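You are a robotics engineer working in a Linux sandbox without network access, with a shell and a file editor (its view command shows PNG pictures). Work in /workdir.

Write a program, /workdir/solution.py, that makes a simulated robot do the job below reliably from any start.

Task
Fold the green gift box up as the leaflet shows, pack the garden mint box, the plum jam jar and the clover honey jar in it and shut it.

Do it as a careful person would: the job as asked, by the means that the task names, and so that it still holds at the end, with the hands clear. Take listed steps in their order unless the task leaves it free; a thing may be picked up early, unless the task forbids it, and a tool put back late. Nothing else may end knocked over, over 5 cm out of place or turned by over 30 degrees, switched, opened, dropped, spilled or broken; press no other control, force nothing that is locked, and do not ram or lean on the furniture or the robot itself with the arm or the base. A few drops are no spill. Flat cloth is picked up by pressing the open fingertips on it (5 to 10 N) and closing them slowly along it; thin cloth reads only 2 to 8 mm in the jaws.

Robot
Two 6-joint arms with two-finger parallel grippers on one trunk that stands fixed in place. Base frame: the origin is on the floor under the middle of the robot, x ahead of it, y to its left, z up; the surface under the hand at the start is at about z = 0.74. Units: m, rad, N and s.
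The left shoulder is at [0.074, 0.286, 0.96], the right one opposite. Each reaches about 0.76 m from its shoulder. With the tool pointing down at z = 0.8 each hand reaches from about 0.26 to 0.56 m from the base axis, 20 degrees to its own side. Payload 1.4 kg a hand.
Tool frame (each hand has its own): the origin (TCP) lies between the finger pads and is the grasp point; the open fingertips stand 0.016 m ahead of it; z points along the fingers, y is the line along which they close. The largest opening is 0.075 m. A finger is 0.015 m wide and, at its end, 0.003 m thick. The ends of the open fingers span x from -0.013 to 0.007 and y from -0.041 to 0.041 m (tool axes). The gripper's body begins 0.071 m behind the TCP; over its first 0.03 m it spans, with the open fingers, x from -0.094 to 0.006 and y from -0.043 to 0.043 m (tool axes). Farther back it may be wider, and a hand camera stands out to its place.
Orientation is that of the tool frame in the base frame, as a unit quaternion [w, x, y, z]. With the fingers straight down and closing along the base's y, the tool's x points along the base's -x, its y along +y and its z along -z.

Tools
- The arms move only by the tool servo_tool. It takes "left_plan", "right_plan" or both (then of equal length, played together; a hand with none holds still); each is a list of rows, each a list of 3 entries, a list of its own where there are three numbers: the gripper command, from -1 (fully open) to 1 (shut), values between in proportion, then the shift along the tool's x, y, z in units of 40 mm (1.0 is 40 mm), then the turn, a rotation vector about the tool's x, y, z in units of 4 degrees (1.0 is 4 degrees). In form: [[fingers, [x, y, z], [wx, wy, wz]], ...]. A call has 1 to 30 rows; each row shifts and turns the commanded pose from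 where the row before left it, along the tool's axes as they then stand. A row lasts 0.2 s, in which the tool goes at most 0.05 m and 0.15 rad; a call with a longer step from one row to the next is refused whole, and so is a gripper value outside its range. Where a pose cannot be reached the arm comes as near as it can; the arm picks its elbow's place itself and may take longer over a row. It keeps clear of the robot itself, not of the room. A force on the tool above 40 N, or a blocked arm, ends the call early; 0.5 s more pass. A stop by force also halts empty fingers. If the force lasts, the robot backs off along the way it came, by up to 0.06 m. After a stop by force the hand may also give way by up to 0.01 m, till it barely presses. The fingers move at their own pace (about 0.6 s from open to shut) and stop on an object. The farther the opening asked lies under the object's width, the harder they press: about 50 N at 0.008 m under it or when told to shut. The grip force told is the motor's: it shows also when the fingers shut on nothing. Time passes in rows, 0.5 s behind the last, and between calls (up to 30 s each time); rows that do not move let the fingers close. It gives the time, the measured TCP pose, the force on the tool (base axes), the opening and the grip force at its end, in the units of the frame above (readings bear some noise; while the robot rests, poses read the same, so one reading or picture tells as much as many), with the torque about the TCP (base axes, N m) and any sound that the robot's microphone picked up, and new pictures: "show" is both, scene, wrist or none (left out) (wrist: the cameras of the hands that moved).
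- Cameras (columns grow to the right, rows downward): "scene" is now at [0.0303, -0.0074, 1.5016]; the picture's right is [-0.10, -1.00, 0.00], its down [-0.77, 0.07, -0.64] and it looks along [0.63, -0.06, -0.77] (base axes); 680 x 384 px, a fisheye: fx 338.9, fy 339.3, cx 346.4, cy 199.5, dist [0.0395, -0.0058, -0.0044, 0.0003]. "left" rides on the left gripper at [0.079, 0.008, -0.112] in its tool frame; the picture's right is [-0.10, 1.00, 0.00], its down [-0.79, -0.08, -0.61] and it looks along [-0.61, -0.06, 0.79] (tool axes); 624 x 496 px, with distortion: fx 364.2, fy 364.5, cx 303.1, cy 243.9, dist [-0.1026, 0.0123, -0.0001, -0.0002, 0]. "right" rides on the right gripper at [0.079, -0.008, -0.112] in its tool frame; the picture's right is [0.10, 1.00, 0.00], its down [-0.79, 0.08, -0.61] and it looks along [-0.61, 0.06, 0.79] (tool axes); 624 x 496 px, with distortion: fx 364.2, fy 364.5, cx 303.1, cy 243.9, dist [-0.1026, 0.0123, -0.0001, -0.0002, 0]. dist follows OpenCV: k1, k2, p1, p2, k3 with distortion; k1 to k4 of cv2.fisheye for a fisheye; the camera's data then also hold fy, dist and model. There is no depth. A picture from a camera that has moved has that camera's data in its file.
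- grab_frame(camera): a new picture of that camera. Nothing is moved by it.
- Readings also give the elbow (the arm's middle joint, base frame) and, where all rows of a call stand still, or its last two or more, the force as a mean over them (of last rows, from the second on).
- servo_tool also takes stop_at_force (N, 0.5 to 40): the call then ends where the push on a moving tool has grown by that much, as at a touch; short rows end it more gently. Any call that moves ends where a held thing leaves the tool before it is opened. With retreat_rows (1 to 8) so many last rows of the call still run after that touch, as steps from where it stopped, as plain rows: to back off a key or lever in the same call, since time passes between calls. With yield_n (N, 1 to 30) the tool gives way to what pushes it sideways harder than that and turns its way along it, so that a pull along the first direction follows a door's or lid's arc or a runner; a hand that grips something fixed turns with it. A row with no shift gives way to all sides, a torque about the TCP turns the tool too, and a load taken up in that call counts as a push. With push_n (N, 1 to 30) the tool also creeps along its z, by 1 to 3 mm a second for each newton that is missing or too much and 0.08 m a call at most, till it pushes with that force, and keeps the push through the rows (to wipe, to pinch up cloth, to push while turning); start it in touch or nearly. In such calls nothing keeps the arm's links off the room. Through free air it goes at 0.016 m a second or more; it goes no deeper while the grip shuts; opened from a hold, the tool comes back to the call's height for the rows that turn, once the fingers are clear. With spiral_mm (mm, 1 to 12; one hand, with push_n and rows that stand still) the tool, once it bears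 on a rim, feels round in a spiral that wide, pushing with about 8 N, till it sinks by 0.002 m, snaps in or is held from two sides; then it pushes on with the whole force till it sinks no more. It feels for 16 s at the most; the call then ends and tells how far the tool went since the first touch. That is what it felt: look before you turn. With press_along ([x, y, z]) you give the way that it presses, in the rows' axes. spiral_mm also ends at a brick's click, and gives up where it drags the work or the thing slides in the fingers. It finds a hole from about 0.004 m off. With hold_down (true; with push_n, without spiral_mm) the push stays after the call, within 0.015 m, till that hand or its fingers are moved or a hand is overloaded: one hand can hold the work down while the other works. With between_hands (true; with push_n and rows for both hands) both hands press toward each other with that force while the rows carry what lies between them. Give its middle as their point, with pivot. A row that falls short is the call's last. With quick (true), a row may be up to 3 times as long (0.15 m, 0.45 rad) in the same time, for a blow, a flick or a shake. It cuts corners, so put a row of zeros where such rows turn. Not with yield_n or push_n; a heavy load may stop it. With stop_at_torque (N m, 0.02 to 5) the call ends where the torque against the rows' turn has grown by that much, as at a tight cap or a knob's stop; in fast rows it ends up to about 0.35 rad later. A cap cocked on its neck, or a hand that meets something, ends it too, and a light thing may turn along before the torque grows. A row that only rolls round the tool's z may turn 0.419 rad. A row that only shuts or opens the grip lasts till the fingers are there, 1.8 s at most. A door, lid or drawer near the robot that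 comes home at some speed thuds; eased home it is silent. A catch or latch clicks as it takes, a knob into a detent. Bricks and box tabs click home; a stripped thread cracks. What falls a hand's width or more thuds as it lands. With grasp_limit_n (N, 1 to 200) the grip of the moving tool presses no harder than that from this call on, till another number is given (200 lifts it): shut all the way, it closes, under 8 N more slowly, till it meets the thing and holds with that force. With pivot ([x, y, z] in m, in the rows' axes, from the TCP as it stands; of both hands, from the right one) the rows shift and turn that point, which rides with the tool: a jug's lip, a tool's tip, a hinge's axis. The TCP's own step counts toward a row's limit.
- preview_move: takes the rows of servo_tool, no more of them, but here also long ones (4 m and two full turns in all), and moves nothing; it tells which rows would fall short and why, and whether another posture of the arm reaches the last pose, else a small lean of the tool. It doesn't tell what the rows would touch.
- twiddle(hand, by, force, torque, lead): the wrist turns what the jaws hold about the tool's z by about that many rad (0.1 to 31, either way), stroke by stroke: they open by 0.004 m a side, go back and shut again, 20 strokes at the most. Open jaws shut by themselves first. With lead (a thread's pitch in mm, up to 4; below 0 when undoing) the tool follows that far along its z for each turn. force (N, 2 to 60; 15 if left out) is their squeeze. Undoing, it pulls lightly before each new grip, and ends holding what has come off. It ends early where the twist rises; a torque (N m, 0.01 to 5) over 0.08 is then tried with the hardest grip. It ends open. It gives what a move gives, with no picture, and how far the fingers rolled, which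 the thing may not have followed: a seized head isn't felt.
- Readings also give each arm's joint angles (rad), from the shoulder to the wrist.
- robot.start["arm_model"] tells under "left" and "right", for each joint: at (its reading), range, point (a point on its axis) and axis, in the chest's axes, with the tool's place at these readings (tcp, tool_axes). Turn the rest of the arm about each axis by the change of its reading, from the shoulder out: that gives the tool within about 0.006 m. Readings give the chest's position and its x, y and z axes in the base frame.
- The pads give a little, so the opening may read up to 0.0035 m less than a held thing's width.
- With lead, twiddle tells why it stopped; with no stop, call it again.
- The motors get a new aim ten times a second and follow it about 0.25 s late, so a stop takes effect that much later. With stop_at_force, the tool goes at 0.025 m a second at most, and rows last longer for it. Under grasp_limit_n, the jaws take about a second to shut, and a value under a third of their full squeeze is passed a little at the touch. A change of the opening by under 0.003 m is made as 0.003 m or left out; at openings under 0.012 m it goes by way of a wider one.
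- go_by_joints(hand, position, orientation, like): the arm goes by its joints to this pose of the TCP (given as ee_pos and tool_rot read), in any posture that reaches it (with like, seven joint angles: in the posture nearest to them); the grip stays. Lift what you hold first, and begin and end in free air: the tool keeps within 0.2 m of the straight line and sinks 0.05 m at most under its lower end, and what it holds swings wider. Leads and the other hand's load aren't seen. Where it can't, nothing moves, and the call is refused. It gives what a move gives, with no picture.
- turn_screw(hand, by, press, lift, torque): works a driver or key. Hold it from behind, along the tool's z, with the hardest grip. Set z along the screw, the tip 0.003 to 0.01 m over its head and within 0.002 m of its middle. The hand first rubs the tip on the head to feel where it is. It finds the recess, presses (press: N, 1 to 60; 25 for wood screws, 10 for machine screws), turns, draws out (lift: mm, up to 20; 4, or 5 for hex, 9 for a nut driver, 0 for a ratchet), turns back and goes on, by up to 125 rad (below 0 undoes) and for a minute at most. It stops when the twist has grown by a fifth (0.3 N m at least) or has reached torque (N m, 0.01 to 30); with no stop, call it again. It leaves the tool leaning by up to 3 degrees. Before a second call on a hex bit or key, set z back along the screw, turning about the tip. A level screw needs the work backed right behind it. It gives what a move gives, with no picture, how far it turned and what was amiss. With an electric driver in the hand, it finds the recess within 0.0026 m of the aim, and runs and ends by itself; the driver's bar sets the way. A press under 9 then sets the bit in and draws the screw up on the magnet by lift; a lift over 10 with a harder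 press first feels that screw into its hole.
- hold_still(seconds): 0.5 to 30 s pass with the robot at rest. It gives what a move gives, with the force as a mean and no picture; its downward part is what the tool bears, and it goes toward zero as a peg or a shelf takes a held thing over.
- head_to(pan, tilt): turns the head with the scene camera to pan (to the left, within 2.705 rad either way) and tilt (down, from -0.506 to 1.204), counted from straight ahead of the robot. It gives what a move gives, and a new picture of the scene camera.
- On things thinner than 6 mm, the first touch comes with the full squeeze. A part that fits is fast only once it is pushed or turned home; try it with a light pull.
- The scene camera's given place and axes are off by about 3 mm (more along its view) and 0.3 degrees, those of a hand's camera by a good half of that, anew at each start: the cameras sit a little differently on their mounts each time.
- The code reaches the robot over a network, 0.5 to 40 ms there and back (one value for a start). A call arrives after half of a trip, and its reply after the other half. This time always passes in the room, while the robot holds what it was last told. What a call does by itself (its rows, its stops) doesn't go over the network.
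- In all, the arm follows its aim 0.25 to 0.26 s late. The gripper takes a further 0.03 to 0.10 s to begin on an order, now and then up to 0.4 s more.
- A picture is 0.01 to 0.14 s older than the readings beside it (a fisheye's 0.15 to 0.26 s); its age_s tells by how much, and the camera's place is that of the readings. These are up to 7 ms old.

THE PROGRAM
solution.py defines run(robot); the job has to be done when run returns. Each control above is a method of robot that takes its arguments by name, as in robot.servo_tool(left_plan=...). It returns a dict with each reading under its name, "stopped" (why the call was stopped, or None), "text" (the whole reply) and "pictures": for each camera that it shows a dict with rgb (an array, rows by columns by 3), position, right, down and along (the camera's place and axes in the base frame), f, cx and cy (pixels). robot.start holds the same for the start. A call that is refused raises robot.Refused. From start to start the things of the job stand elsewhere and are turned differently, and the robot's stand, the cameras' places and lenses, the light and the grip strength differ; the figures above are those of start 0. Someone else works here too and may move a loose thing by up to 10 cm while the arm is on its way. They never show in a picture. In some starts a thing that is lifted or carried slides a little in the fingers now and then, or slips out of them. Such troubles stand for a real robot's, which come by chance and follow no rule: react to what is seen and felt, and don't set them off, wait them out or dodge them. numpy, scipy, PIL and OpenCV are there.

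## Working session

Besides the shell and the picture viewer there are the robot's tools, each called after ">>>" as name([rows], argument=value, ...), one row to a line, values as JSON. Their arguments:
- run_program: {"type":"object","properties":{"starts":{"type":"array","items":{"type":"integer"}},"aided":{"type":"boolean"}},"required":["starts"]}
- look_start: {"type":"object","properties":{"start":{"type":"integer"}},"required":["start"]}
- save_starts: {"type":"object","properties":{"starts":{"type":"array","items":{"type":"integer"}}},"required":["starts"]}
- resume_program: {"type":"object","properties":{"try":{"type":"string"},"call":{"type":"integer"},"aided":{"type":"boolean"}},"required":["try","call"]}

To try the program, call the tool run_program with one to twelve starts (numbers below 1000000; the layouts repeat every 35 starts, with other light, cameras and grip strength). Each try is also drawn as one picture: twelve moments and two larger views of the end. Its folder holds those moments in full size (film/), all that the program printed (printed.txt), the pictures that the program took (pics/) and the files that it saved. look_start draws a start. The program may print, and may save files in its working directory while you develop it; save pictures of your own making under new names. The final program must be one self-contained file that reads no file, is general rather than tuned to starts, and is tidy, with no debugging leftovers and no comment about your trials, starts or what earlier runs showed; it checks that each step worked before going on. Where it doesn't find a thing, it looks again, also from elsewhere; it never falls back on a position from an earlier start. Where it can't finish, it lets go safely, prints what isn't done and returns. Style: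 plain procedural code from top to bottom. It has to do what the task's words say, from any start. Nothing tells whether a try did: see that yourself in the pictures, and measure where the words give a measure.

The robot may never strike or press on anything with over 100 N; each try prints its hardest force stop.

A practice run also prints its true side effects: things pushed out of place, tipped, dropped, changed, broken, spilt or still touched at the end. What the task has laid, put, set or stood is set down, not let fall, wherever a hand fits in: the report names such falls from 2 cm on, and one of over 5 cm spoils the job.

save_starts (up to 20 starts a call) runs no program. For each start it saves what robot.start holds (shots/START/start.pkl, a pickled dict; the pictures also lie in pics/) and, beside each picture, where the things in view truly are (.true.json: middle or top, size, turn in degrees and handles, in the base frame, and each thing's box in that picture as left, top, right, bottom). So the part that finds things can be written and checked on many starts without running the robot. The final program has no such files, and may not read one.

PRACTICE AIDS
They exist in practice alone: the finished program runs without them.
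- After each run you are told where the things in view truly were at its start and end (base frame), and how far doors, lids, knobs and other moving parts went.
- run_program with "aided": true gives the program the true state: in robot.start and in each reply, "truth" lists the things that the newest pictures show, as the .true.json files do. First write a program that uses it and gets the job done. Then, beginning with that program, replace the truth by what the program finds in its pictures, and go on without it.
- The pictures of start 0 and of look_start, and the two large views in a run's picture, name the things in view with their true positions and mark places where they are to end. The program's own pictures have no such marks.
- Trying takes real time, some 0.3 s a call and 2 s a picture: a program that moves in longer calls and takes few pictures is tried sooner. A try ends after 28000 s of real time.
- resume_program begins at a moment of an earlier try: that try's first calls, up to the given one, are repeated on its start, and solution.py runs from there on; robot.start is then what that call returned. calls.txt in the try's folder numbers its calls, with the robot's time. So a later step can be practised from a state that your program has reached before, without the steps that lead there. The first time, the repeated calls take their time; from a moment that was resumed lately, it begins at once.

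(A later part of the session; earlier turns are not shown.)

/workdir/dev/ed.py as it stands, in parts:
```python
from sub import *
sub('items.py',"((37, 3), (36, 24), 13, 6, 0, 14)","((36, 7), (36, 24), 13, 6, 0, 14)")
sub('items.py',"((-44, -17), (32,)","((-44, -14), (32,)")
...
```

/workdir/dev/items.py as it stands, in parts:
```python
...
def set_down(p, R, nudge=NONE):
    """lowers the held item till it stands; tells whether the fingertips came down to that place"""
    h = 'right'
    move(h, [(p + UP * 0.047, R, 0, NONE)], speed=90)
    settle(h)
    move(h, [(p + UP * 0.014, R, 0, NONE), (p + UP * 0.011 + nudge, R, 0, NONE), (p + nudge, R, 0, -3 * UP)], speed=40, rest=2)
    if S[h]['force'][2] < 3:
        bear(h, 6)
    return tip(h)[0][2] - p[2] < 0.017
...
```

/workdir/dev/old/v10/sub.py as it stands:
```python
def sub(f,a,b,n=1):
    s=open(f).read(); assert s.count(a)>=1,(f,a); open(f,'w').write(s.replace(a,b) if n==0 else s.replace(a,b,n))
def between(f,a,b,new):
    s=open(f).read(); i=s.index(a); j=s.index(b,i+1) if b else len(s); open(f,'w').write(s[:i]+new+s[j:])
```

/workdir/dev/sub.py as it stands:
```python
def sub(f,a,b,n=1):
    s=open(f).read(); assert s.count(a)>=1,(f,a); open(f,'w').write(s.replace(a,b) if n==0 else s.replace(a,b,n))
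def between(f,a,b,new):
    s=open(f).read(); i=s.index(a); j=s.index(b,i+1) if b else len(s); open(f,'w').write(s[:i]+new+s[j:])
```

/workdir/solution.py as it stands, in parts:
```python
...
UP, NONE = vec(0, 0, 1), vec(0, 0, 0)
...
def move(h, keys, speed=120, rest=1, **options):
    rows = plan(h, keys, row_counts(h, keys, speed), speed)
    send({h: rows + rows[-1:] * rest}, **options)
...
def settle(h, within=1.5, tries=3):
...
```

```bash
cd /workdir/dev && grep -n "^item" ../runs/095_start49/out.txt | head -14 | cut -c1-130; cat dr.py | head -40
```

```text
2:item #8 garde s 0.88 ('err', array([ 0., -1.]), -6) true [0.589, -0.325, 0.758] 0
3:item #8 plum  s 0.00 None true [0.6, -0.16, 0.764] 0
4:item #8 clove s 0.62 ('err', array([ 1., -1.]), '') true [0.594, -0.243, 0.764] 0
5:item #12 garde r 1.13 ('err', array([ 2., -1.]), -4) true [0.589, -0.325, 0.758] 0
9:item #18 garde r 0.97 ('err', array([ 2., -2.]), 2) true [0.602, -0.298, 0.758] 0
12:item #25 garde s 0.94 ('err', array([-2., -1.]), -4) true [0.602, -0.298, 0.758] 0
13:item #25 plum  s 0.00 None true [0.6, -0.16, 0.764] 0
14:item #25 clove s 0.64 ('err', array([ 1., -1.]), '') true [0.594, -0.243, 0.764] 0
15:item #29 garde r 1.14 ('err', array([ 1., -2.]), -4) true [0.602, -0.298, 0.758] 0
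17:item #35 clove s 0.65 ('err', array([ 1., -1.]), '') true [0.594, -0.243, 0.764] 0
18:item #35 garde s 0.90 ('err', array([-1., -1.]), -4) true [0.602, -0.298, 0.758] 0
19:item #35 plum  s 0.80 ('err', array([ 1., -1.]), '') true [0.6, -0.16, 0.764] 0
20:item #39 clove r 0.26 ('err', array([ 27., -56.]), '') true [0.594, -0.243, 0.764] 0
21:item #41 clove r 0.55 ('err', array([5., 3.]), '') true [0.594, -0.243, 0.764] 0
# dr.py RUN n1 n2 ... : pictures of these calls with the model as it stood after the look
import sys,pickle
exec(''.join(open('/workdir/dev/'+f).read() for f in ('arm.py','vis.py','see.py','table.py')))
from lg import load,rgb
np.set_printoptions(suppress=True,linewidth=200,precision=3)
class R0:
    def __init__(s,st): s.start=st
def start(run):
    log=load(run); begin(R0(pickle.load(open('/workdir/shots/%d/start.pkl'%(int(run.split('start')[1])%35),'rb')))) if len(log[0][3]['pictures'])<3 else begin(R0(dict(log[0][3],pictures={c:rgb(p) for c,p in log[0][3]['pictures'].items()}))); return log
def draw(view,reach=3,size=620):
    im=view['rgb'][:,:,::-1].copy(); turns,shifts=panels_in_room(); C,A,_=camera_pose(view)
    W=np.einsum('nij,nj->ni',turns[EDGE_PANEL],EDGE_POINT/1000)+shifts[EDGE_PANEL]; U=project(view,(W-C)@A)
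    if view['camera']=='scene':
        lo,hi=U.min(0)-15,U.max(0)+15; k=min(size/(hi-lo)[0],size*.795/(hi-lo)[1]); o=(lo+hi)/2*k-[size/2,size*.4]
    else: k=size/624; o=np.zeros(2)
    im=cv2.warpAffine(im,np.array([[k,0,-o[0]],[0,k,-o[1]]]),(size,int(size*.795)),flags=cv2.INTER_CUBIC)
    pt=lambda u:tuple(int(v) for v in np.clip(np.rint(u*k-o),-999,9999))
    for u in U: cv2.circle(im,pt(u),1,(255,0,0),-1)
    P,_,g,of,_=match_edges(view,reach,turns,shifts,EDGE_PANEL>=0)
    if len(P):
      for u,e in zip(project(view,(P+g*(of/(g*g).sum(1))[:,None]-C)@A),of): cv2.circle(im,pt(u),1,(0,255,255) if abs(e)<1.2 else (0,0,255),-1)
    return im if view['camera']=='scene' else im[::-1,::-1].copy()
def sheet(ims,n=3):
    while len(ims)%n and len(ims)>n: ims.append(ims[0]*0)
    cv2.imwrite('t.jpg',np.vstack([np.hstack(ims[i:i+n]) for i in range(0,len(ims),n)]),[1,90])
if __name__=='__main__':
    import os
    ims=[]
    for a in sys.argv[1:]:
        if '_' in a: log=start(a); continue
        n=int(a); nxt=next((e for e in log[n:] if e[1]!='grab_frame'),log[-1]); KNOWN[:]=nxt[3]['known']
        for c,p in log[n][3]['pictures'].items():
            v=as_view(c,rgb(p)); im=draw(v,size=int(os.environ.get('SZ',500))) if not os.environ.get('RAW') else (v['rgb'][::-1,::-1,::-1] if c!='scene' else cv2.resize(v['rgb'][40:334,130:500,::-1],(624,496),interpolation=cv2.INTER_CUBIC)).copy()
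            cv2.putText(im,'%s %s'%(a,c),(4,16),0,0.55,(0,255,255),1); ims.append(im)
    sheet(ims,int(os.environ.get('N',3)))
```

```bash
cd /workdir/dev && RAW=1 python3 dr.py 095_start49 39 41 43; sed -n 20,32p ../runs/095_start49/out.txt | cut -c1-140
```

```text
item #39 clove r 0.26 ('err', array([ 27., -56.]), '') true [0.594, -0.243, 0.764] 0
item #41 clove r 0.55 ('err', array([5., 3.]), '') true [0.594, -0.243, 0.764] 0
item #43 clove r 0.22 ('err', array([ 20., -58.]), '') true [0.594, -0.243, 0.764] 0
item #48 clove s 0.64 ('err', array([0., 0.]), '') true [0.594, -0.243, 0.764] 0
item #48 garde s 0.94 ('err', array([-1.,  0.]), -4) true [0.602, -0.298, 0.758] 0
item #48 plum  s 0.79 ('err', array([ 0., -1.]), '') true [0.6, -0.16, 0.764] 0
item #52 clove r 0.25 ('err', array([ 25., -56.]), '') true [0.594, -0.243, 0.764] 0
item #54 clove r 0.56 ('err', array([4., 3.]), '') true [0.594, -0.243, 0.764] 0
item #56 clove r 0.71 ('err', array([ 5., -3.]), '') true [0.594, -0.243, 0.764] 0
   m #58 move_item:7  r [385.  149.   60.7] err [-1. -4. -5.] F [1. 0. 0.] w 70.0 0.1
   m #61 move_item:8 settled r [386.3 149.2  60.3] err [ 0. -3. -6.] F [ 0.  0. -0.] w 70.0 0.1
item #62 clove r 0.06 None true [0.594, -0.243, 0.764] 0
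   m #63 move_item:14  r [386.9 149.6  23.8] err [ 1. -3. -2.] F [-0.  1.  2.] w 70.0 0.0
```

View /workdir/dev/t.jpg

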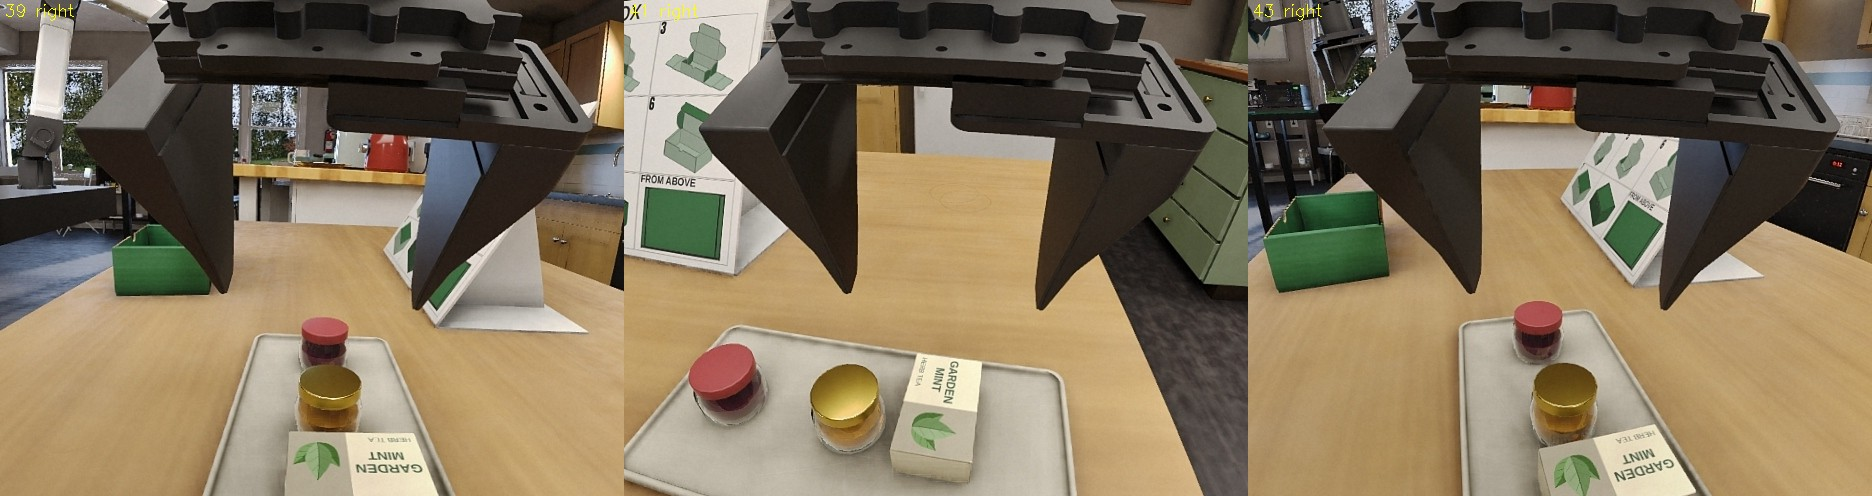

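```bash
cd /workdir/dev && python3 - <<'E'
from sub import *
sub('items.py',"""    settle(h)
    move(h, [(p, R, 0, NONE)], rest=5, grasp_limit_n=squeeze)""","""    settle(h, 4, 2)
    move(h, [(p, R, 0, NONE)], rest=5, grasp_limit_n=squeeze)""",1)
E
./mk tidy && grep -c . ../solution.py
```

```text
1645
```

>>> run_program(starts=[35,36,51,53,54,55], aided=true)

```text
start 35: the program ran to its end; ended at 1257 s after 1081 calls; force stops 0; side effects: none; picture: runs/096_start35/film.png
truly, at the start (base frame, m): green gift box middle [0.42, 0.139, 0.741], turned -61.0 degrees; garden mint box middle [0.487, -0.324, 0.758], turned -112.0 degrees; green gift box inside top [0.424, 0.141, 0.743], turned -61.0 degrees; plum jam jar middle [0.334, -0.261, 0.764], turned -112.0 degrees; clover honey jar middle [0.41, -0.293, 0.764], turned -112.0 degrees; green gift box front wall middle [0.342, 0.095, 0.741], turned to 0.0 degrees (shut 90.0, open 0.0); green gift box right front ear middle [0.402, -0.01, 0.741], turned to -0.0 degrees (shut 90.0, open 0.0); green gift box left front ear middle [0.283, 0.201, 0.741], turned to -0.0 degrees (shut 90.0, open 0.0); green gift box right outer wall middle [0.484, 0.026, 0.741], turned to -0.0 degrees (shut 90.0, open 0.0); green gift box left outer wall middle [0.357, 0.253, 0.741], turned to -0.0 degrees (shut 90.0, open 0.0); green gift box right wall top middle [0.501, -0.005, 0.741], turned to 0.0 degrees (shut 90.0, open 0.0); green gift box left wall top middle [0.34, 0.283, 0.741], turned to 0.0 degrees (shut 90.0, open 0.0); green gift box back wall middle [0.5, 0.184, 0.741], turned to -0.0 degrees (shut 90.0, open 0.0); green gift box right inner wall middle [0.518, -0.035, 0.741], turned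 to 0.0 degrees (shut 90.0, open 0.0); green gift box left inner wall middle [0.323, 0.313, 0.741], turned to 0.0 degrees (shut 90.0, open 0.0); green gift box right back ear middle [0.558, 0.077, 0.741], turned to 0.0 degrees (shut 90.0, open 0.0)
truly, at the end (base frame, m): green gift box middle [0.418, 0.173, 0.741], turned -86.0 degrees; garden mint box middle [0.428, 0.133, 0.756], turned -175.0 degrees; clover honey jar middle [0.4, 0.211, 0.762], turned -109.0 degrees; green gift box left wall top middle [0.411, 0.268, 0.805], turned to 87.3 degrees (shut 90.0, open 0.0); green gift box left outer wall middle [0.411, 0.272, 0.773], turned to 89.6 degrees (shut 90.0, open 0.0); green gift box left lid wing middle [0.412, 0.26, 0.779], turned to 89.4 degrees (shut 90.0, open 0.0); green gift box left inner wall middle [0.412, 0.264, 0.774], turned to 92.1 degrees (shut 90.0, open 0.0); preserves tray middle [0.412, -0.294, 0.745], turned -112.0 degrees; green gift box lid middle [0.418, 0.173, 0.802], turned to 91.1 degrees (shut 90.0, open 0.0); green gift box front wall middle [0.359, 0.169, 0.773], turned to 89.2 degrees (shut 90.0, open 0.0); green gift box tuck flap middle [0.362, 0.169, 0.772], turned to 88.5 degrees (shut 90.0, open 0.0); green gift box back wall middle [0.476, 0.177, 0.773], turned to 91.2 degrees (shut 90.0, open 0.0); green gift box right wall top middle [0.425, 0.078, 0.805], turned to 85.8 degrees (shut 90.0, open 0.0); green gift box right inner wall middle [0.425, 0.082, 0.774], turned to 93.5 degrees (shut 90.0, open 0.0)
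truly, parts that move: green gift box front wall turns from 90 (shut) to 0 (open) degrees: 0 at the start, 0 to 144.7 on the way, 89.2 at the end; green gift box right front ear turns from 90 (shut) to 0 (open) degrees: -0 at the start, -22.8 to 155.9 on the way, 89.5 at the end; green gift box left front ear turns from 90 (shut) to 0 (open) degrees: -0 at the start, -22.8 to 154.5 on the way, 89.5 at the end; green gift box right outer wall turns from 90 (shut) to 0 (open) degrees: -0 at the start, -0.1 to 90.5 on the way, 89.6 at the end; green gift box left outer wall turns from 90 (shut) to 0 (open) degrees: -0 at the start, -0 to 90.5 on the way, 89.6 at the end; green gift box right wall top turns from 90 (shut) to 0 (open) degrees: 0 at the start, -1.2 to 89.5 on the way, 85.8 at the end; green gift box left wall top turns from 90 (shut) to 0 (open) degrees: 0 at the start, -1.5 to 89.8 on the way, 87.3 at the end; green gift box back wall turns from 90 (shut) to 0 (open) degrees: -0 at the start, -0.1 to 91.3 on the way, 91.2 at the end

start 36: the program ran to its end; ended at 1288 s after 1141 calls; force stops 0; side effects: none; picture: runs/096_start36/film.png
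truly, at the start (base frame, m): green gift box middle [0.317, 0.13, 0.741], turned -52.0 degrees; garden mint box middle [0.27, -0.373, 0.758], turned 156.0 degrees; green gift box inside top [0.32, 0.132, 0.743], turned -52.0 degrees; plum jam jar middle [0.336, -0.221, 0.764], turned 156.0 degrees; clover honey jar middle [0.303, -0.297, 0.764], turned 156.0 degrees; green gift box front wall middle [0.246, 0.074, 0.741], turned to 0.0 degrees (shut 90.0, open 0.0); green gift box right front ear middle [0.321, -0.021, 0.741], turned to -0.0 degrees (shut 90.0, open 0.0); green gift box right outer wall middle [0.397, 0.028, 0.741], turned to -0.0 degrees (shut 90.0, open 0.0); green gift box right wall top middle [0.419, 0.0, 0.741], turned to 0.0 degrees (shut 90.0, open 0.0); preserves tray middle [0.302, -0.298, 0.745], turned 156.0 degrees; green gift box left front ear middle [0.172, 0.17, 0.741], turned to -0.0 degrees (shut 90.0, open 0.0); green gift box right inner wall middle [0.44, -0.027, 0.741], turned to 0.0 degrees (shut 90.0, open 0.0); green gift box back wall middle [0.388, 0.186, 0.741], turned to -0.0 degrees (shut 90.0, open 0.0); green gift box right back ear middle [0.462, 0.09, 0.741], turned to 0.0 degrees (shut 90.0, open 0.0); green gift box left outer wall middle [0.236, 0.232, 0.741], turned to -0.0 degrees (shut 90.0, open 0.0); green gift box left wall top middle [0.215, 0.259, 0.741], turned to -0.0 degrees (shut 90.0, open 0.0)
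truly, at the end (base frame, m): green gift box middle [0.413, 0.166, 0.741], turned -88.0 degrees; garden mint box middle [0.427, 0.126, 0.756], turned -179.0 degrees; clover honey jar middle [0.399, 0.209, 0.762], turned -142.0 degrees; green gift box left wall top middle [0.41, 0.261, 0.805], turned to 88.1 degrees (shut 90.0, open 0.0); preserves tray middle [0.302, -0.298, 0.745], turned 156.0 degrees; green gift box left outer wall middle [0.41, 0.265, 0.773], turned to 89.6 degrees (shut 90.0, open 0.0); green gift box left lid wing middle [0.411, 0.251, 0.779], turned to 94.4 degrees (shut 90.0, open 0.0); green gift box lid middle [0.413, 0.166, 0.802], turned to 91.1 degrees (shut 90.0, open 0.0); green gift box front wall middle [0.354, 0.164, 0.773], turned to 89.2 degrees (shut 90.0, open 0.0); green gift box tuck flap middle [0.357, 0.164, 0.772], turned to 88.5 degrees (shut 90.0, open 0.0); green gift box right wall top middle [0.416, 0.071, 0.805], turned to 86.3 degrees (shut 90.0, open 0.0); green gift box right inner wall middle [0.416, 0.075, 0.774], turned to 93.0 degrees (shut 90.0, open 0.0)
truly, parts that move: green gift box front wall turns from 90 (shut) to 0 (open) degrees: 0 at the start, 0 to 148.4 on the way, 89.2 at the end; green gift box right front ear turns from 90 (shut) to 0 (open) degrees: -0 at the start, -34.3 to 155.7 on the way, 89.5 at the end; green gift box right outer wall turns from 90 (shut) to 0 (open) degrees: -0 at the start, -0.1 to 90.4 on the way, 89.6 at the end; green gift box right wall top turns from 90 (shut) to 0 (open) degrees: 0 at the start, -1.8 to 89 on the way, 86.3 at the end; green gift box left front ear turns from 90 (shut) to 0 (open) degrees: -0 at the start, -34.3 to 154.5 on the way, 89.5 at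 the end; green gift box right inner wall turns from 90 (shut) to 0 (open) degrees: 0 at the start, 0 to 140.2 on the way, 93 at the end; green gift box back wall turns from 90 (shut) to 0 (open) degrees: -0 at the start, -0.2 to 91.2 on the way, 91.2 at the end; green gift box right back ear turns from 90 (shut) to 0 (open) degrees: 0 at the start, 0 to 149.5 on the way, 89.5 at the end

start 51: the program ran to its end; ended at 1241 s after 1120 calls; force stops 0; side effects: none; picture: runs/096_start51/film.png
truly, at the start (base frame, m): green gift box middle [0.419, 0.084, 0.741], turned -104.0 degrees; garden mint box middle [0.363, -0.286, 0.758], turned 115.0 degrees; green gift box inside top [0.423, 0.083, 0.743], turned -104.0 degrees; plum jam jar middle [0.514, -0.216, 0.764], turned 115.0 degrees; clover honey jar middle [0.439, -0.251, 0.764], turned 115.0 degrees; preserves tray middle [0.437, -0.252, 0.745], turned 115.0 degrees; green gift box right inner wall middle [0.371, -0.109, 0.741], turned to 0.0 degrees (shut 90.0, open 0.0); green gift box right wall top middle [0.379, -0.076, 0.741], turned to 0.0 degrees (shut 90.0, open 0.0); green gift box right front ear middle [0.303, -0.011, 0.741], turned to -0.0 degrees (shut 90.0, open 0.0); green gift box front wall middle [0.332, 0.106, 0.741], turned to 0.0 degrees (shut 90.0, open 0.0); green gift box right outer wall middle [0.387, -0.042, 0.741], turned to -0.0 degrees (shut 90.0, open 0.0); green gift box right back ear middle [0.476, -0.055, 0.741], turned to 0.0 degrees (shut 90.0, open 0.0); green gift box left front ear middle [0.362, 0.224, 0.741], turned to -0.0 degrees (shut 90.0, open 0.0); green gift box left outer wall middle [0.451, 0.21, 0.741], turned to -0.0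 degrees (shut 90.0, open 0.0); green gift box back wall middle [0.507, 0.062, 0.741], turned to -0.0 degrees (shut 90.0, open 0.0); green gift box right lid wing middle [0.567, -0.067, 0.741], turned to 0.0 degrees (shut 90.0, open 0.0)
truly, at the end (base frame, m): green gift box middle [0.414, 0.173, 0.741], turned -85.0 degrees; garden mint box middle [0.428, 0.136, 0.756], turned -173.0 degrees; green gift box left wall top middle [0.405, 0.268, 0.805], turned to 88.1 degrees (shut 90.0, open 0.0); green gift box left outer wall middle [0.405, 0.271, 0.773], turned to 89.6 degrees (shut 90.0, open 0.0); green gift box left lid wing middle [0.407, 0.26, 0.779], turned to 89.1 degrees (shut 90.0, open 0.0); preserves tray middle [0.435, -0.247, 0.745], turned 115.0 degrees; green gift box lid middle [0.415, 0.173, 0.802], turned to 91.4 degrees (shut 90.0, open 0.0); green gift box front wall middle [0.355, 0.167, 0.773], turned to 89.5 degrees (shut 90.0, open 0.0); green gift box right wall top middle [0.423, 0.078, 0.805], turned to 84.2 degrees (shut 90.0, open 0.0); green gift box right inner wall middle [0.422, 0.082, 0.774], turned to 95.1 degrees (shut 90.0, open 0.0); green gift box right front ear middle [0.39, 0.075, 0.772], turned to 89.5 degrees (shut 90.0, open 0.0); green gift box right outer wall middle [0.423, 0.075, 0.773], turned to 89.6 degrees (shut 90.0, open 0.0)
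truly, parts that move: green gift box right inner wall turns from 90 (shut) to 0 (open) degrees: 0 at the start, 0 to 136.3 on the way, 95.1 at the end; green gift box right wall top turns from 90 (shut) to 0 (open) degrees: 0 at the start, -1.4 to 89.1 on the way, 84.2 at the end; green gift box right front ear turns from 90 (shut) to 0 (open) degrees: -0 at the start, -21.7 to 156.9 on the way, 89.5 at the end; green gift box front wall turns from 90 (shut) to 0 (open) degrees: 0 at the start, 0 to 144.4 on the way, 89.5 at the end; green gift box right outer wall turns from 90 (shut) to 0 (open) degrees: -0 at the start, -0.1 to 90.4 on the way, 89.6 at the end; green gift box right back ear turns from 90 (shut) to 0 (open) degrees: 0 at the start, 0 to 149.3 on the way, 89.5 at the end; green gift box left front ear turns from 90 (shut) to 0 (open) degrees: -0 at the start, -21.7 to 153.5 on the way, 89.5 at the end; green gift box left outer wall turns from 90 (shut) to 0 (open) degrees: -0 at the start, -0 to 90.5 on the way, 89.6 at the end

start 53: the program ran to its end; ended at 1456 s after 1312 calls; force stops 0; side effects: gift box lid is still touched; gift box flap is still touched; picture: runs/096_start53/film.png
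truly, at the start (base frame, m): green gift box middle [0.382, 0.179, 0.741], turned -50.0 degrees; garden mint box middle [0.364, -0.166, 0.758], turned 68.0 degrees; green gift box inside top [0.385, 0.182, 0.743], turned -50.0 degrees; plum jam jar middle [0.517, -0.229, 0.764], turned 68.0 degrees; clover honey jar middle [0.441, -0.197, 0.764], turned 68.0 degrees; green gift box front wall middle [0.313, 0.121, 0.741], turned to 0.0 degrees (shut 90.0, open 0.0); preserves tray middle [0.439, -0.197, 0.745], turned 68.0 degrees; green gift box left front ear middle [0.235, 0.214, 0.741], turned to -0.0 degrees (shut 90.0, open 0.0); green gift box right front ear middle [0.392, 0.029, 0.741], turned to -0.0 degrees (shut 90.0, open 0.0); green gift box left outer wall middle [0.298, 0.279, 0.741], turned to -0.0 degrees (shut 90.0, open 0.0); green gift box right outer wall middle [0.466, 0.08, 0.741], turned to -0.0 degrees (shut 90.0, open 0.0); green gift box left wall top middle [0.275, 0.305, 0.741], turned to -0.0 degrees (shut 90.0, open 0.0); green gift box back wall middle [0.451, 0.238, 0.741], turned to -0.0 degrees (shut 90.0, open 0.0); green gift box right wall top middle [0.488, 0.054, 0.741], turned to 0.0 degrees (shut 90.0, open 0.0); green gift box left inner wall middle [0.253, 0.331, 0.741], turned to 0.0 degrees (shut 90.0, open 0.0); green gift box left back ear middle [0.371, 0.33, 0.741], turned to 0.0 degrees (shut 90.0, open 0.0)
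truly, at the end (base frame, m): green gift box middle [0.415, 0.169, 0.741], turned -89.0 degrees; garden mint box middle [0.42, 0.128, 0.756], turned 2.0 degrees; green gift box inside top [0.419, 0.169, 0.743], turned -89.0 degrees; clover honey jar middle [0.4, 0.207, 0.762], turned 60.0 degrees; green gift box tuck flap middle [0.394, 0.169, 0.894], turned to 87.5 degrees (shut 90.0, open 0.0); green gift box lid middle [0.446, 0.17, 0.855], turned to 26.8 degrees (shut 90.0, open 0.0); green gift box right lid wing middle [0.427, 0.087, 0.845], turned to 101.2 degrees (shut 90.0, open 0.0); green gift box left lid wing middle [0.423, 0.257, 0.845], turned to 87.5 degrees (shut 90.0, open 0.0); green gift box left wall top middle [0.413, 0.264, 0.805], turned to 86.8 degrees (shut 90.0, open 0.0); green gift box left outer wall middle [0.413, 0.268, 0.773], turned to 89.6 degrees (shut 90.0, open 0.0); green gift box right wall top middle [0.417, 0.074, 0.805], turned to 85.7 degrees (shut 90.0, open 0.0); green gift box left inner wall middle [0.413, 0.26, 0.774], turned to 92.5 degrees (shut 90.0, open 0.0); green gift box front wall middle [0.356, 0.168, 0.773], turned to 89.5 degrees (shut 90.0, open 0.0); green gift box left front ear middle [0.38, 0.264, 0.772], turned to 89.5 degrees (shut 90.0, open 0.0); green gift box right inner wall middle [0.417, 0.078, 0.774], turned to 93.7 degrees (shut 90.0, open 0.0); green gift box right outer wall middle [0.417, 0.071, 0.773], turned to 89.6 degrees (shut 90.0, open 0.0)
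truly, parts that move: green gift box front wall turns from 90 (shut) to 0 (open) degrees: 0 at the start, 0 to 147.6 on the way, 89.5 at the end; green gift box left front ear turns from 90 (shut) to 0 (open) degrees: -0 at the start, -30.3 to 154.7 on the way, 89.5 at the end; green gift box right front ear turns from 90 (shut) to 0 (open) degrees: -0 at the start, -30.3 to 157 on the way, 89.5 at the end; green gift box left outer wall turns from 90 (shut) to 0 (open) degrees: -0 at the start, -0 to 90.5 on the way, 89.6 at the end; green gift box right outer wall turns from 90 (shut) to 0 (open) degrees: -0 at the start, -0.1 to 90.4 on the way, 89.6 at the end; green gift box left wall top turns from 90 (shut) to 0 (open) degrees: -0 at the start, -1.2 to 89.6 on the way, 86.8 at the end; green gift box back wall turns from 90 (shut) to 0 (open) degrees: -0 at the start, -0.2 to 91.2 on the way, 91.2 at the end; green gift box right wall top turns from 90 (shut) to 0 (open) degrees: 0 at the start, -1.7 to 88.7 on the way, 85.7 at the end
RuntimeError: a place is out of the left arm's reach

start 54: the program ran to its end; ended at 1236 s after 1029 calls; force stops 0; side effects: none; picture: runs/096_start54/film.png
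truly, at the start (base frame, m): green gift box middle [0.43, 0.09, 0.741], turned -69.0 degrees; garden mint box middle [0.386, -0.27, 0.758], turned -21.0 degrees; green gift box inside top [0.434, 0.092, 0.743], turned -69.0 degrees; plum jam jar middle [0.325, -0.425, 0.764], turned -21.0 degrees; clover honey jar middle [0.356, -0.347, 0.764], turned -21.0 degrees; green gift box front wall middle [0.346, 0.058, 0.741], turned to 0.0 degrees (shut 90.0, open 0.0); green gift box right front ear middle [0.39, -0.055, 0.741], turned to -0.0 degrees (shut 90.0, open 0.0); green gift box left front ear middle [0.303, 0.171, 0.741], turned to -0.0 degrees (shut 90.0, open 0.0); preserves tray middle [0.356, -0.345, 0.745], turned -21.0 degrees; green gift box right outer wall middle [0.477, -0.031, 0.741], turned to -0.0 degrees (shut 90.0, open 0.0); green gift box left outer wall middle [0.383, 0.212, 0.741], turned to -0.0 degrees (shut 90.0, open 0.0); green gift box right wall top middle [0.489, -0.064, 0.741], turned to 0.0 degrees (shut 90.0, open 0.0); green gift box left wall top middle [0.371, 0.244, 0.741], turned to 0.0 degrees (shut 90.0, open 0.0); green gift box right inner wall middle [0.502, -0.096, 0.741], turned to 0.0 degrees (shut 90.0, open 0.0); green gift box back wall middle [0.515, 0.123, 0.741], turned to -0.0 degrees (shut 90.0, open 0.0); green gift box left inner wall middle [0.358, 0.276, 0.741], turned to 0.0 degrees (shut 90.0, open 0.0)
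truly, at the end (base frame, m): green gift box middle [0.414, 0.166, 0.741], turned -86.0 degrees; garden mint box middle [0.42, 0.125, 0.756], turned 4.0 degrees; clover honey jar middle [0.395, 0.205, 0.762], turned 20.0 degrees; preserves tray middle [0.356, -0.345, 0.745], turned -21.0 degrees; green gift box left wall top middle [0.407, 0.261, 0.805], turned to 87.4 degrees (shut 90.0, open 0.0); green gift box left outer wall middle [0.407, 0.265, 0.773], turned to 89.6 degrees (shut 90.0, open 0.0); green gift box left lid wing middle [0.408, 0.254, 0.779], turned to 89.1 degrees (shut 90.0, open 0.0); green gift box left inner wall middle [0.408, 0.258, 0.774], turned to 91.9 degrees (shut 90.0, open 0.0); green gift box lid middle [0.414, 0.166, 0.802], turned to 91.1 degrees (shut 90.0, open 0.0); green gift box front wall middle [0.354, 0.162, 0.773], turned to 89.2 degrees (shut 90.0, open 0.0); green gift box tuck flap middle [0.357, 0.163, 0.772], turned to 88.5 degrees (shut 90.0, open 0.0); green gift box right wall top middle [0.42, 0.071, 0.805], turned to 86.7 degrees (shut 90.0, open 0.0); green gift box right inner wall middle [0.42, 0.075, 0.774], turned to 92.6 degrees (shut 90.0, open 0.0)
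truly, parts that move: green gift box front wall turns from 90 (shut) to 0 (open) degrees: 0 at the start, 0 to 157.1 on the way, 89.2 at the end; green gift box right front ear turns from 90 (shut) to 0 (open) degrees: -0 at the start, -65.1 to 157.2 on the way, 89.5 at the end; green gift box left front ear turns from 90 (shut) to 0 (open) degrees: -0 at the start, -65.1 to 154.9 on the way, 89.5 at the end; green gift box right outer wall turns from 90 (shut) to 0 (open) degrees: -0 at the start, -0.1 to 90.4 on the way, 89.6 at the end; green gift box left outer wall turns from 90 (shut) to 0 (open) degrees: -0 at the start, -0 to 90.5 on the way, 89.6 at the end; green gift box right wall top turns from 90 (shut) to 0 (open) degrees: 0 at the start, -0.5 to 89.6 on the way, 86.7 at the end; green gift box left wall top turns from 90 (shut) to 0 (open) degrees: 0 at the start, -1 to 89.5 on the way, 87.4 at the end; green gift box right inner wall turns from 90 (shut) to 0 (open) degrees: 0 at the start, 0 to 140.1 on the way, 92.6 at the end

start 55: the program ran to its end; ended at 1296 s after 1076 calls; force stops 0; side effects: none; picture: runs/096_start55/film.png
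truly, at the start (base frame, m): green gift box middle [0.406, 0.081, 0.741], turned -40.0 degrees; garden mint box middle [0.464, -0.195, 0.758], turned -68.0 degrees; green gift box inside top [0.409, 0.084, 0.743], turned -40.0 degrees; plum jam jar middle [0.31, -0.257, 0.764], turned -68.0 degrees; clover honey jar middle [0.387, -0.226, 0.764], turned -68.0 degrees; preserves tray middle [0.389, -0.225, 0.745], turned -68.0 degrees; green gift box left front ear middle [0.256, 0.091, 0.741], turned to -0.0 degrees (shut 90.0, open 0.0); green gift box right front ear middle [0.442, -0.065, 0.741], turned to -0.0 degrees (shut 90.0, open 0.0); green gift box front wall middle [0.348, 0.012, 0.741], turned to 0.0 degrees (shut 90.0, open 0.0); green gift box left outer wall middle [0.307, 0.165, 0.741], turned to -0.0 degrees (shut 90.0, open 0.0); green gift box left wall top middle [0.28, 0.187, 0.741], turned to -0.0 degrees (shut 90.0, open 0.0); green gift box left inner wall middle [0.254, 0.209, 0.741], turned to 0.0 degrees (shut 90.0, open 0.0); green gift box left back ear middle [0.371, 0.227, 0.741], turned to 0.0 degrees (shut 90.0, open 0.0); green gift box right outer wall middle [0.506, -0.003, 0.741], turned to -0.0 degrees (shut 90.0, open 0.0); green gift box right wall top middle [0.533, -0.025, 0.741], turned to 0.0 degrees (shut 90.0, open 0.0); green gift box back wall middle [0.465, 0.15, 0.741], turned to -0.0 degrees (shut 90.0, open 0.0)
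truly, at the end (base frame, m): green gift box middle [0.421, 0.174, 0.741], turned -89.0 degrees; garden mint box middle [0.426, 0.133, 0.756], turned 2.0 degrees; clover honey jar middle [0.404, 0.215, 0.762], turned -74.0 degrees; green gift box left wall top middle [0.419, 0.27, 0.805], turned to 87.2 degrees (shut 90.0, open 0.0); green gift box left outer wall middle [0.419, 0.273, 0.773], turned to 89.6 degrees (shut 90.0, open 0.0); green gift box left lid wing middle [0.42, 0.261, 0.779], turned to 89.8 degrees (shut 90.0, open 0.0); preserves tray middle [0.388, -0.231, 0.745], turned -68.0 degrees; green gift box lid middle [0.421, 0.174, 0.802], turned to 91.1 degrees (shut 90.0, open 0.0); green gift box front wall middle [0.361, 0.173, 0.773], turned to 89.2 degrees (shut 90.0, open 0.0); green gift box tuck flap middle [0.364, 0.173, 0.772], turned to 88.5 degrees (shut 90.0, open 0.0); green gift box right wall top middle [0.423, 0.079, 0.805], turned to 87.1 degrees (shut 90.0, open 0.0); green gift box right inner wall middle [0.423, 0.083, 0.774], turned to 92.3 degrees (shut 90.0, open 0.0); green gift box right outer wall middle [0.423, 0.076, 0.773], turned to 89.6 degrees (shut 90.0, open 0.0)
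truly, parts that move: green gift box left front ear turns from 90 (shut) to 0 (open) degrees: -0 at the start, -28.4 to 154.6 on the way, 89.5 at the end; green gift box right front ear turns from 90 (shut) to 0 (open) degrees: -0 at the start, -28.4 to 155.3 on the way, 89.5 at the end; green gift box front wall turns from 90 (shut) to 0 (open) degrees: 0 at the start, 0 to 147.4 on the way, 89.2 at the end; green gift box left outer wall turns from 90 (shut) to 0 (open) degrees: -0 at the start, -0.1 to 90.5 on the way, 89.6 at the end; green gift box left wall top turns from 90 (shut) to 0 (open) degrees: -0 at the start, -1.1 to 89.9 on the way, 87.2 at the end; green gift box left inner wall turns from 90 (shut) to 0 (open) degrees: 0 at the start, 0 to 140.5 on the way, 92.2 at the end; green gift box left back ear turns from 90 (shut) to 0 (open) degrees: 0 at the start, 0 to 148.3 on the way, 89.5 at the end; green gift box right outer wall turns from 90 (shut) to 0 (open) degrees: -0 at the start, -0.1 to 90.4 on the way, 89.6 at the end
```

```bash
cd /workdir/dev && ./sm 096; grep -n "MARK" ../runs/096_start53/out.txt | tr '\n' ' '; sed -n '/MARK wings/,$p' ../runs/096_start53/out.txt | cut -c1-170 | grep -v "^   m.*\(fold_tuck\|grip_tuck\)" | tail -75 | sed -E 's/  +/ /g; s/ ?\[ ?/[/g' | cut -c1-130
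```

```text
== 096_start35
plum 0 clove 0 clove 0 
== 096_start36
plum 0 clove 0 clove 0 
== 096_start51
1 ! #270 pinch:29 STOP stopped in row 2 (left hand): the held thing left the tool; the commanded pose is now the measured one
1 ! #353 pinch:22 right hand out of reach, approached as far as the arm can: row 3 (row 3: the arm would meet the robot's body; short by 0.008 m and 0.0
plum 0 clove 0 clove 0 
== 096_start53
1 Trying again, as the front does not stay bent
1 ! #569 pinch:22 right hand out of reach, approached as far as the arm can: row 3 (row 3: the arm would meet the robot's body; short by 0.003 m and 0.0
2 Trying again, as a place is out of the left arm's reach
1  raise RuntimeError(trouble)
1 RuntimeError: a place is out of the left arm's reach
plum 0 clove 0 clove 0 
== 096_start54
plum 0 clove 0 clove 0 
== 096_start55
plum 0 clove 0 clove 0 
115:MARK lay 254 155:MARK flaps 305 224:MARK ears 393 348:MARK front 652 392:MARK fears 721 480:MARK right 841 549:MARK left 949 625:MARK pack 1092 672:MARK wings 1190  T #1238 tip_lid:5 ([0.42, 0.172, 0.741], -88.0, 0) F=90 lfe=90 rfe=90 lo=90 ro=90 lt=87 B=91 rt=86 li=92 lbe=90 lw=88 lid=32 tuck
 m #1239 tip_lid:6 r[49.9 -0. 176.4] err[5. 3. 0.] F[1. -0. -3.] w 2.2 34.5
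 m #1240 tip_lid:7 r[45.6 -2.2 187.8] err[1. -0. 6.] F[0. -0. -2.] w 26.2 0.0
 m #1242 tip_lid:8 r[136.5 -33.9 215.4] err[1. 3. 10.] F[-0. 0. -2.] w 26.2 0.1
L #1244 tip_lid:9 425 174 -89 err 7 3 -1 286/9,71/17 lid 14(15) tuck 62(62) | F=90 lfe=90 rfe=90 lo=90 ro=90 lt=87 B=91 rt=86 li=9
L #1247 guide_tuck_in:4 425 174 -88 err 7 3 -0 291/6,72/10 | F=90 lfe=90 rfe=90 lo=90 ro=90 lt=87 B=91 rt=86 li=92 lbe=90 lw=88 li
 m #1248 guide_tuck_in:5 r[0.2 26.5 208.6] err[2. 2. 6.] F[-1. -1. 1.] w 41.3 0.1
 m #1251 guide_tuck_in:6 settled r[0.4 22.6 207.1] err[2. -2. 5.] F[-4. 4. 0.] w 41.3 0.0
 m #1252 guide_tuck_in:7 r[0.7 -14.6 161.8] err[2. 2. 6.] F[-3. 3. 1.] w 41.3 0.6
 m #1254 guide_tuck_in:8 settled r[-2.6 -15.7 157. ] err[-1. 1. 1.] F[3. -4. 2.] w 41.4 0.3
L #1257 guide_tuck_in:10 425 175 -88 err 7 4 -0 222/8,33/31 lid 23(27) tuck 95(86) | F=90 lfe=90 rfe=90 lo=90 ro=90 lt=87 B=91 rt=
Trying again, as a place is out of the left arm's reach
 m #1258 ease_off:3 l[-190.9 47.8 86.8] err[0. -0. -0.] F[1. -1. -0.] w 0.0 43.1
 m #1259 withdraw:4 l[-190.9 47.8 86.8] err[0. -0. -0.] F[0. -1. -0.] w 0.0 43.0
 m #1260 withdraw:9 l[-207.3 48. 117.6] err[-1. 0. -0.] F[0. 1. -1.] w 0.0 42.9
 m #1261 withdraw:9 l[-224.2 48.1 137.1] err[-3. 0. -2.] F[1. -4. -1.] w 0.0 43.0
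 m #1262 withdraw:9 l[-226. 58.4 149.1] err[-5. 11. -1.] F[-1. 0. -1.] w 0.0 43.4
 m #1264 ease_off:3 r[-2.5 -14.7 159.8] err[-0. 1. 2.] F[-1. 0. 1.] w 41.4 0.0
 m #1265 withdraw:4 r[-1.9 -14.1 159.9] err[0. 1. 3.] F[-1. 0. 1.] w 61.3 0.5
 m #1266 withdraw:9 r[21.8 -15.9 188.9] err[1. 2. 7.] F[-3. 2. 1.] w 61.3 0.1
 m #1267 withdraw:9 r[45.5 -17.1 204.1] err[2. 3. 8.] F[-1. 2. -0.] w 61.3 0.1
 m #1268 withdraw:9 r[46.5 -17.4 203.1] err[3. 3. 7.] F[-2. 3. -0.] w 61.3 0.1
L #1272 persist:18 423 173 -89 err 6 3 -1 288/4,64/16,101/4 lid 12(15) tuck 64(64) | F=90 lfe=90 rfe=90 lo=90 ro=90 lt=87 B=91 rt=
L #1275 guide_tuck_in:4 424 174 -89 err 7 4 -1 283/6,78/16 | F=90 lfe=90 rfe=90 lo=90 ro=90 lt=87 B=91 rt=86 li=92 lbe=90 lw=88 li
 m #1276 guide_tuck_in:5 r[0.5 28.7 208.9] err[2. 2. 7.] F[0. 0. 0.] w 41.4 0.0
 m #1279 guide_tuck_in:6 settled r[-2.1 26.4 209.7] err[-1. 0. 7.] F[-0. 1. -2.] w 41.4 0.0
 m #1280 guide_tuck_in:7 r[0.9 -13.6 161.6] err[2. 3. 6.] F[-2. 2. 1.] w 41.4 0.8
 m #1282 guide_tuck_in:8 settled r[-2.1 -16.9 157.8] err[-1. -0. 2.] F[2. -3. 3.] w 41.4 0.4
L #1285 guide_tuck_in:10 424 174 -89 err 7 4 -1 223/8,33/26 lid 23(27) tuck 94(86) | F=90 lfe=90 rfe=90 lo=90 ro=90 lt=87 B=91 rt=
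Trying again, as a place is out of the left arm's reach
 m #1286 ease_off:3 l[-191.8 50. 87.8] err[0. -1. 0.] F[0. 0. 0.] w 0.0 43.2
 m #1287 withdraw:4 l[-191.8 50. 87.8] err[0. -1. 0.] F[-0. 1. -0.] w 0.0 43.2
 m #1288 withdraw:9 l[-208.8 50. 118.2] err[-2. -0. -1.] F[0. -0. -1.] w 0.0 42.9
 m #1289 withdraw:9 l[-225.9 54.4 137.4] err[-4. 4. -2.] F[1. -2. -1.] w 0.0 43.4
 m #1290 withdraw:9 l[-226.2 61.2 143.9] err[-4. 11. -6.] F[1. -3. -0.] w 0.0 42.6
 m #1292 ease_off:3 r[-1.8 -15.1 159.4] err[1. 1. 1.] F[-1. 1. 1.] w 41.4 0.1
 m #1293 withdraw:4 r[-1.3 -14.3 160.5] err[1. 2. 2.] F[-1. 0. 1.] w 61.5 0.3
 m #1294 withdraw:9 r[21.5 -15.5 189.2] err[1. 3. 7.] F[-2. 2. -0.] w 61.3 0.1
 m #1295 withdraw:9 r[44.7 -17.8 204.2] err[1. 3. 8.] F[-2. 3. 1.] w 61.3 0.2
 m #1296 withdraw:9 r[44.9 -18.1 204. ] err[1. 2. 8.] F[-3. 2. 0.] w 61.3 0.1
L #1300 persist:18 421 172 -89 err 6 3 -0 295/4,62/17,98/5 lid 13(15) tuck 64(64) | F=90 lfe=90 rfe=90 lo=90 ro=90 lt=87 B=91 rt=8
L #1303 guide_tuck_in:4 422 173 -89 err 7 4 -0 299/7,69/11 | F=90 lfe=90 rfe=90 lo=90 ro=90 lt=87 B=91 rt=86 li=92 lbe=90 lw=88 li
 m #1304 guide_tuck_in:5 r[0. 28.6 205.6] err[2. 3. 4.] F[0. -1. 1.] w 41.4 0.1
 m #1307 guide_tuck_in:6 settled r[-1.6 27.9 203.5] err[-0. 2. 2.] F[3. -4. -1.] w 41.4 0.0
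 m #1308 guide_tuck_in:7 r[0.2 -13.8 160.9] err[2. 3. 5.] F[-2. 2. 2.] w 41.5 0.3
 m #1309 guide_tuck_in:8 settled r[-1. -15.7 156.9] err[1. 1. 1.] F[1. -1. 3.] w 41.5 1.2
L #1312 guide_tuck_in:10 422 173 -89 err 7 4 -0 218/6,33/23 lid 22(27) tuck 95(88) | F=90 lfe=90 rfe=90 lo=90 ro=90 lt=87 B=91 rt=
Traceback (most recent call last):
 File "solution.py", line 1659, in run
 f(); mark(name)
 ~^^
 File "solution.py", line 1567, in close_lid
 persist(shut_lid, creases=[['lid', 'tuck']])
 ~~~~~~~^^^^^^^^^^^^^^^^^^^^^^^^^^^^^^^^^^^^^
 File "solution.py", line 788, in persist
 return step(*arguments)
 File "solution.py", line 1554, in shut_lid
 guide_tuck_in()
 ~~~~~~~~~~~~~^^
 File "solution.py", line 1525, in guide_tuck_in
 move('left',[backstop(14, out=150), backstop(14, out=40), backstop(8)])
 ~~~~^^^^^^^^^^^^^^^^^^^^^^^^^^^^^^^^^^^^^^^^^^^^^^^^^^^^^^^^^^^^^^^^^^^^
 File "solution.py", line 1622, in wrapped
 try: r=f(*a,**k)
 ~^^^^^^^^
 File "solution.py", line 231, in move
 rows = plan(h, keys, row_counts(h, keys, speed), speed)
 File "solution.py", line 214, in plan
 q = target(h, point, R0 @ from_vector(v * t))
 File "solution.py", line 128, in target
 check(margin > -0.08, "a place is out of the %s arm's reach" % h)
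 ~~~~~^^^^^^^^^^^^^^^^^^^^^^^^^^^^^^^^^^^^^^^^^^^^^^^^^^^^^^^^^^^^
 File "solution.py", line 106, in check
 raise RuntimeError(trouble)
RuntimeError: a place is out of the left arm's reach
```

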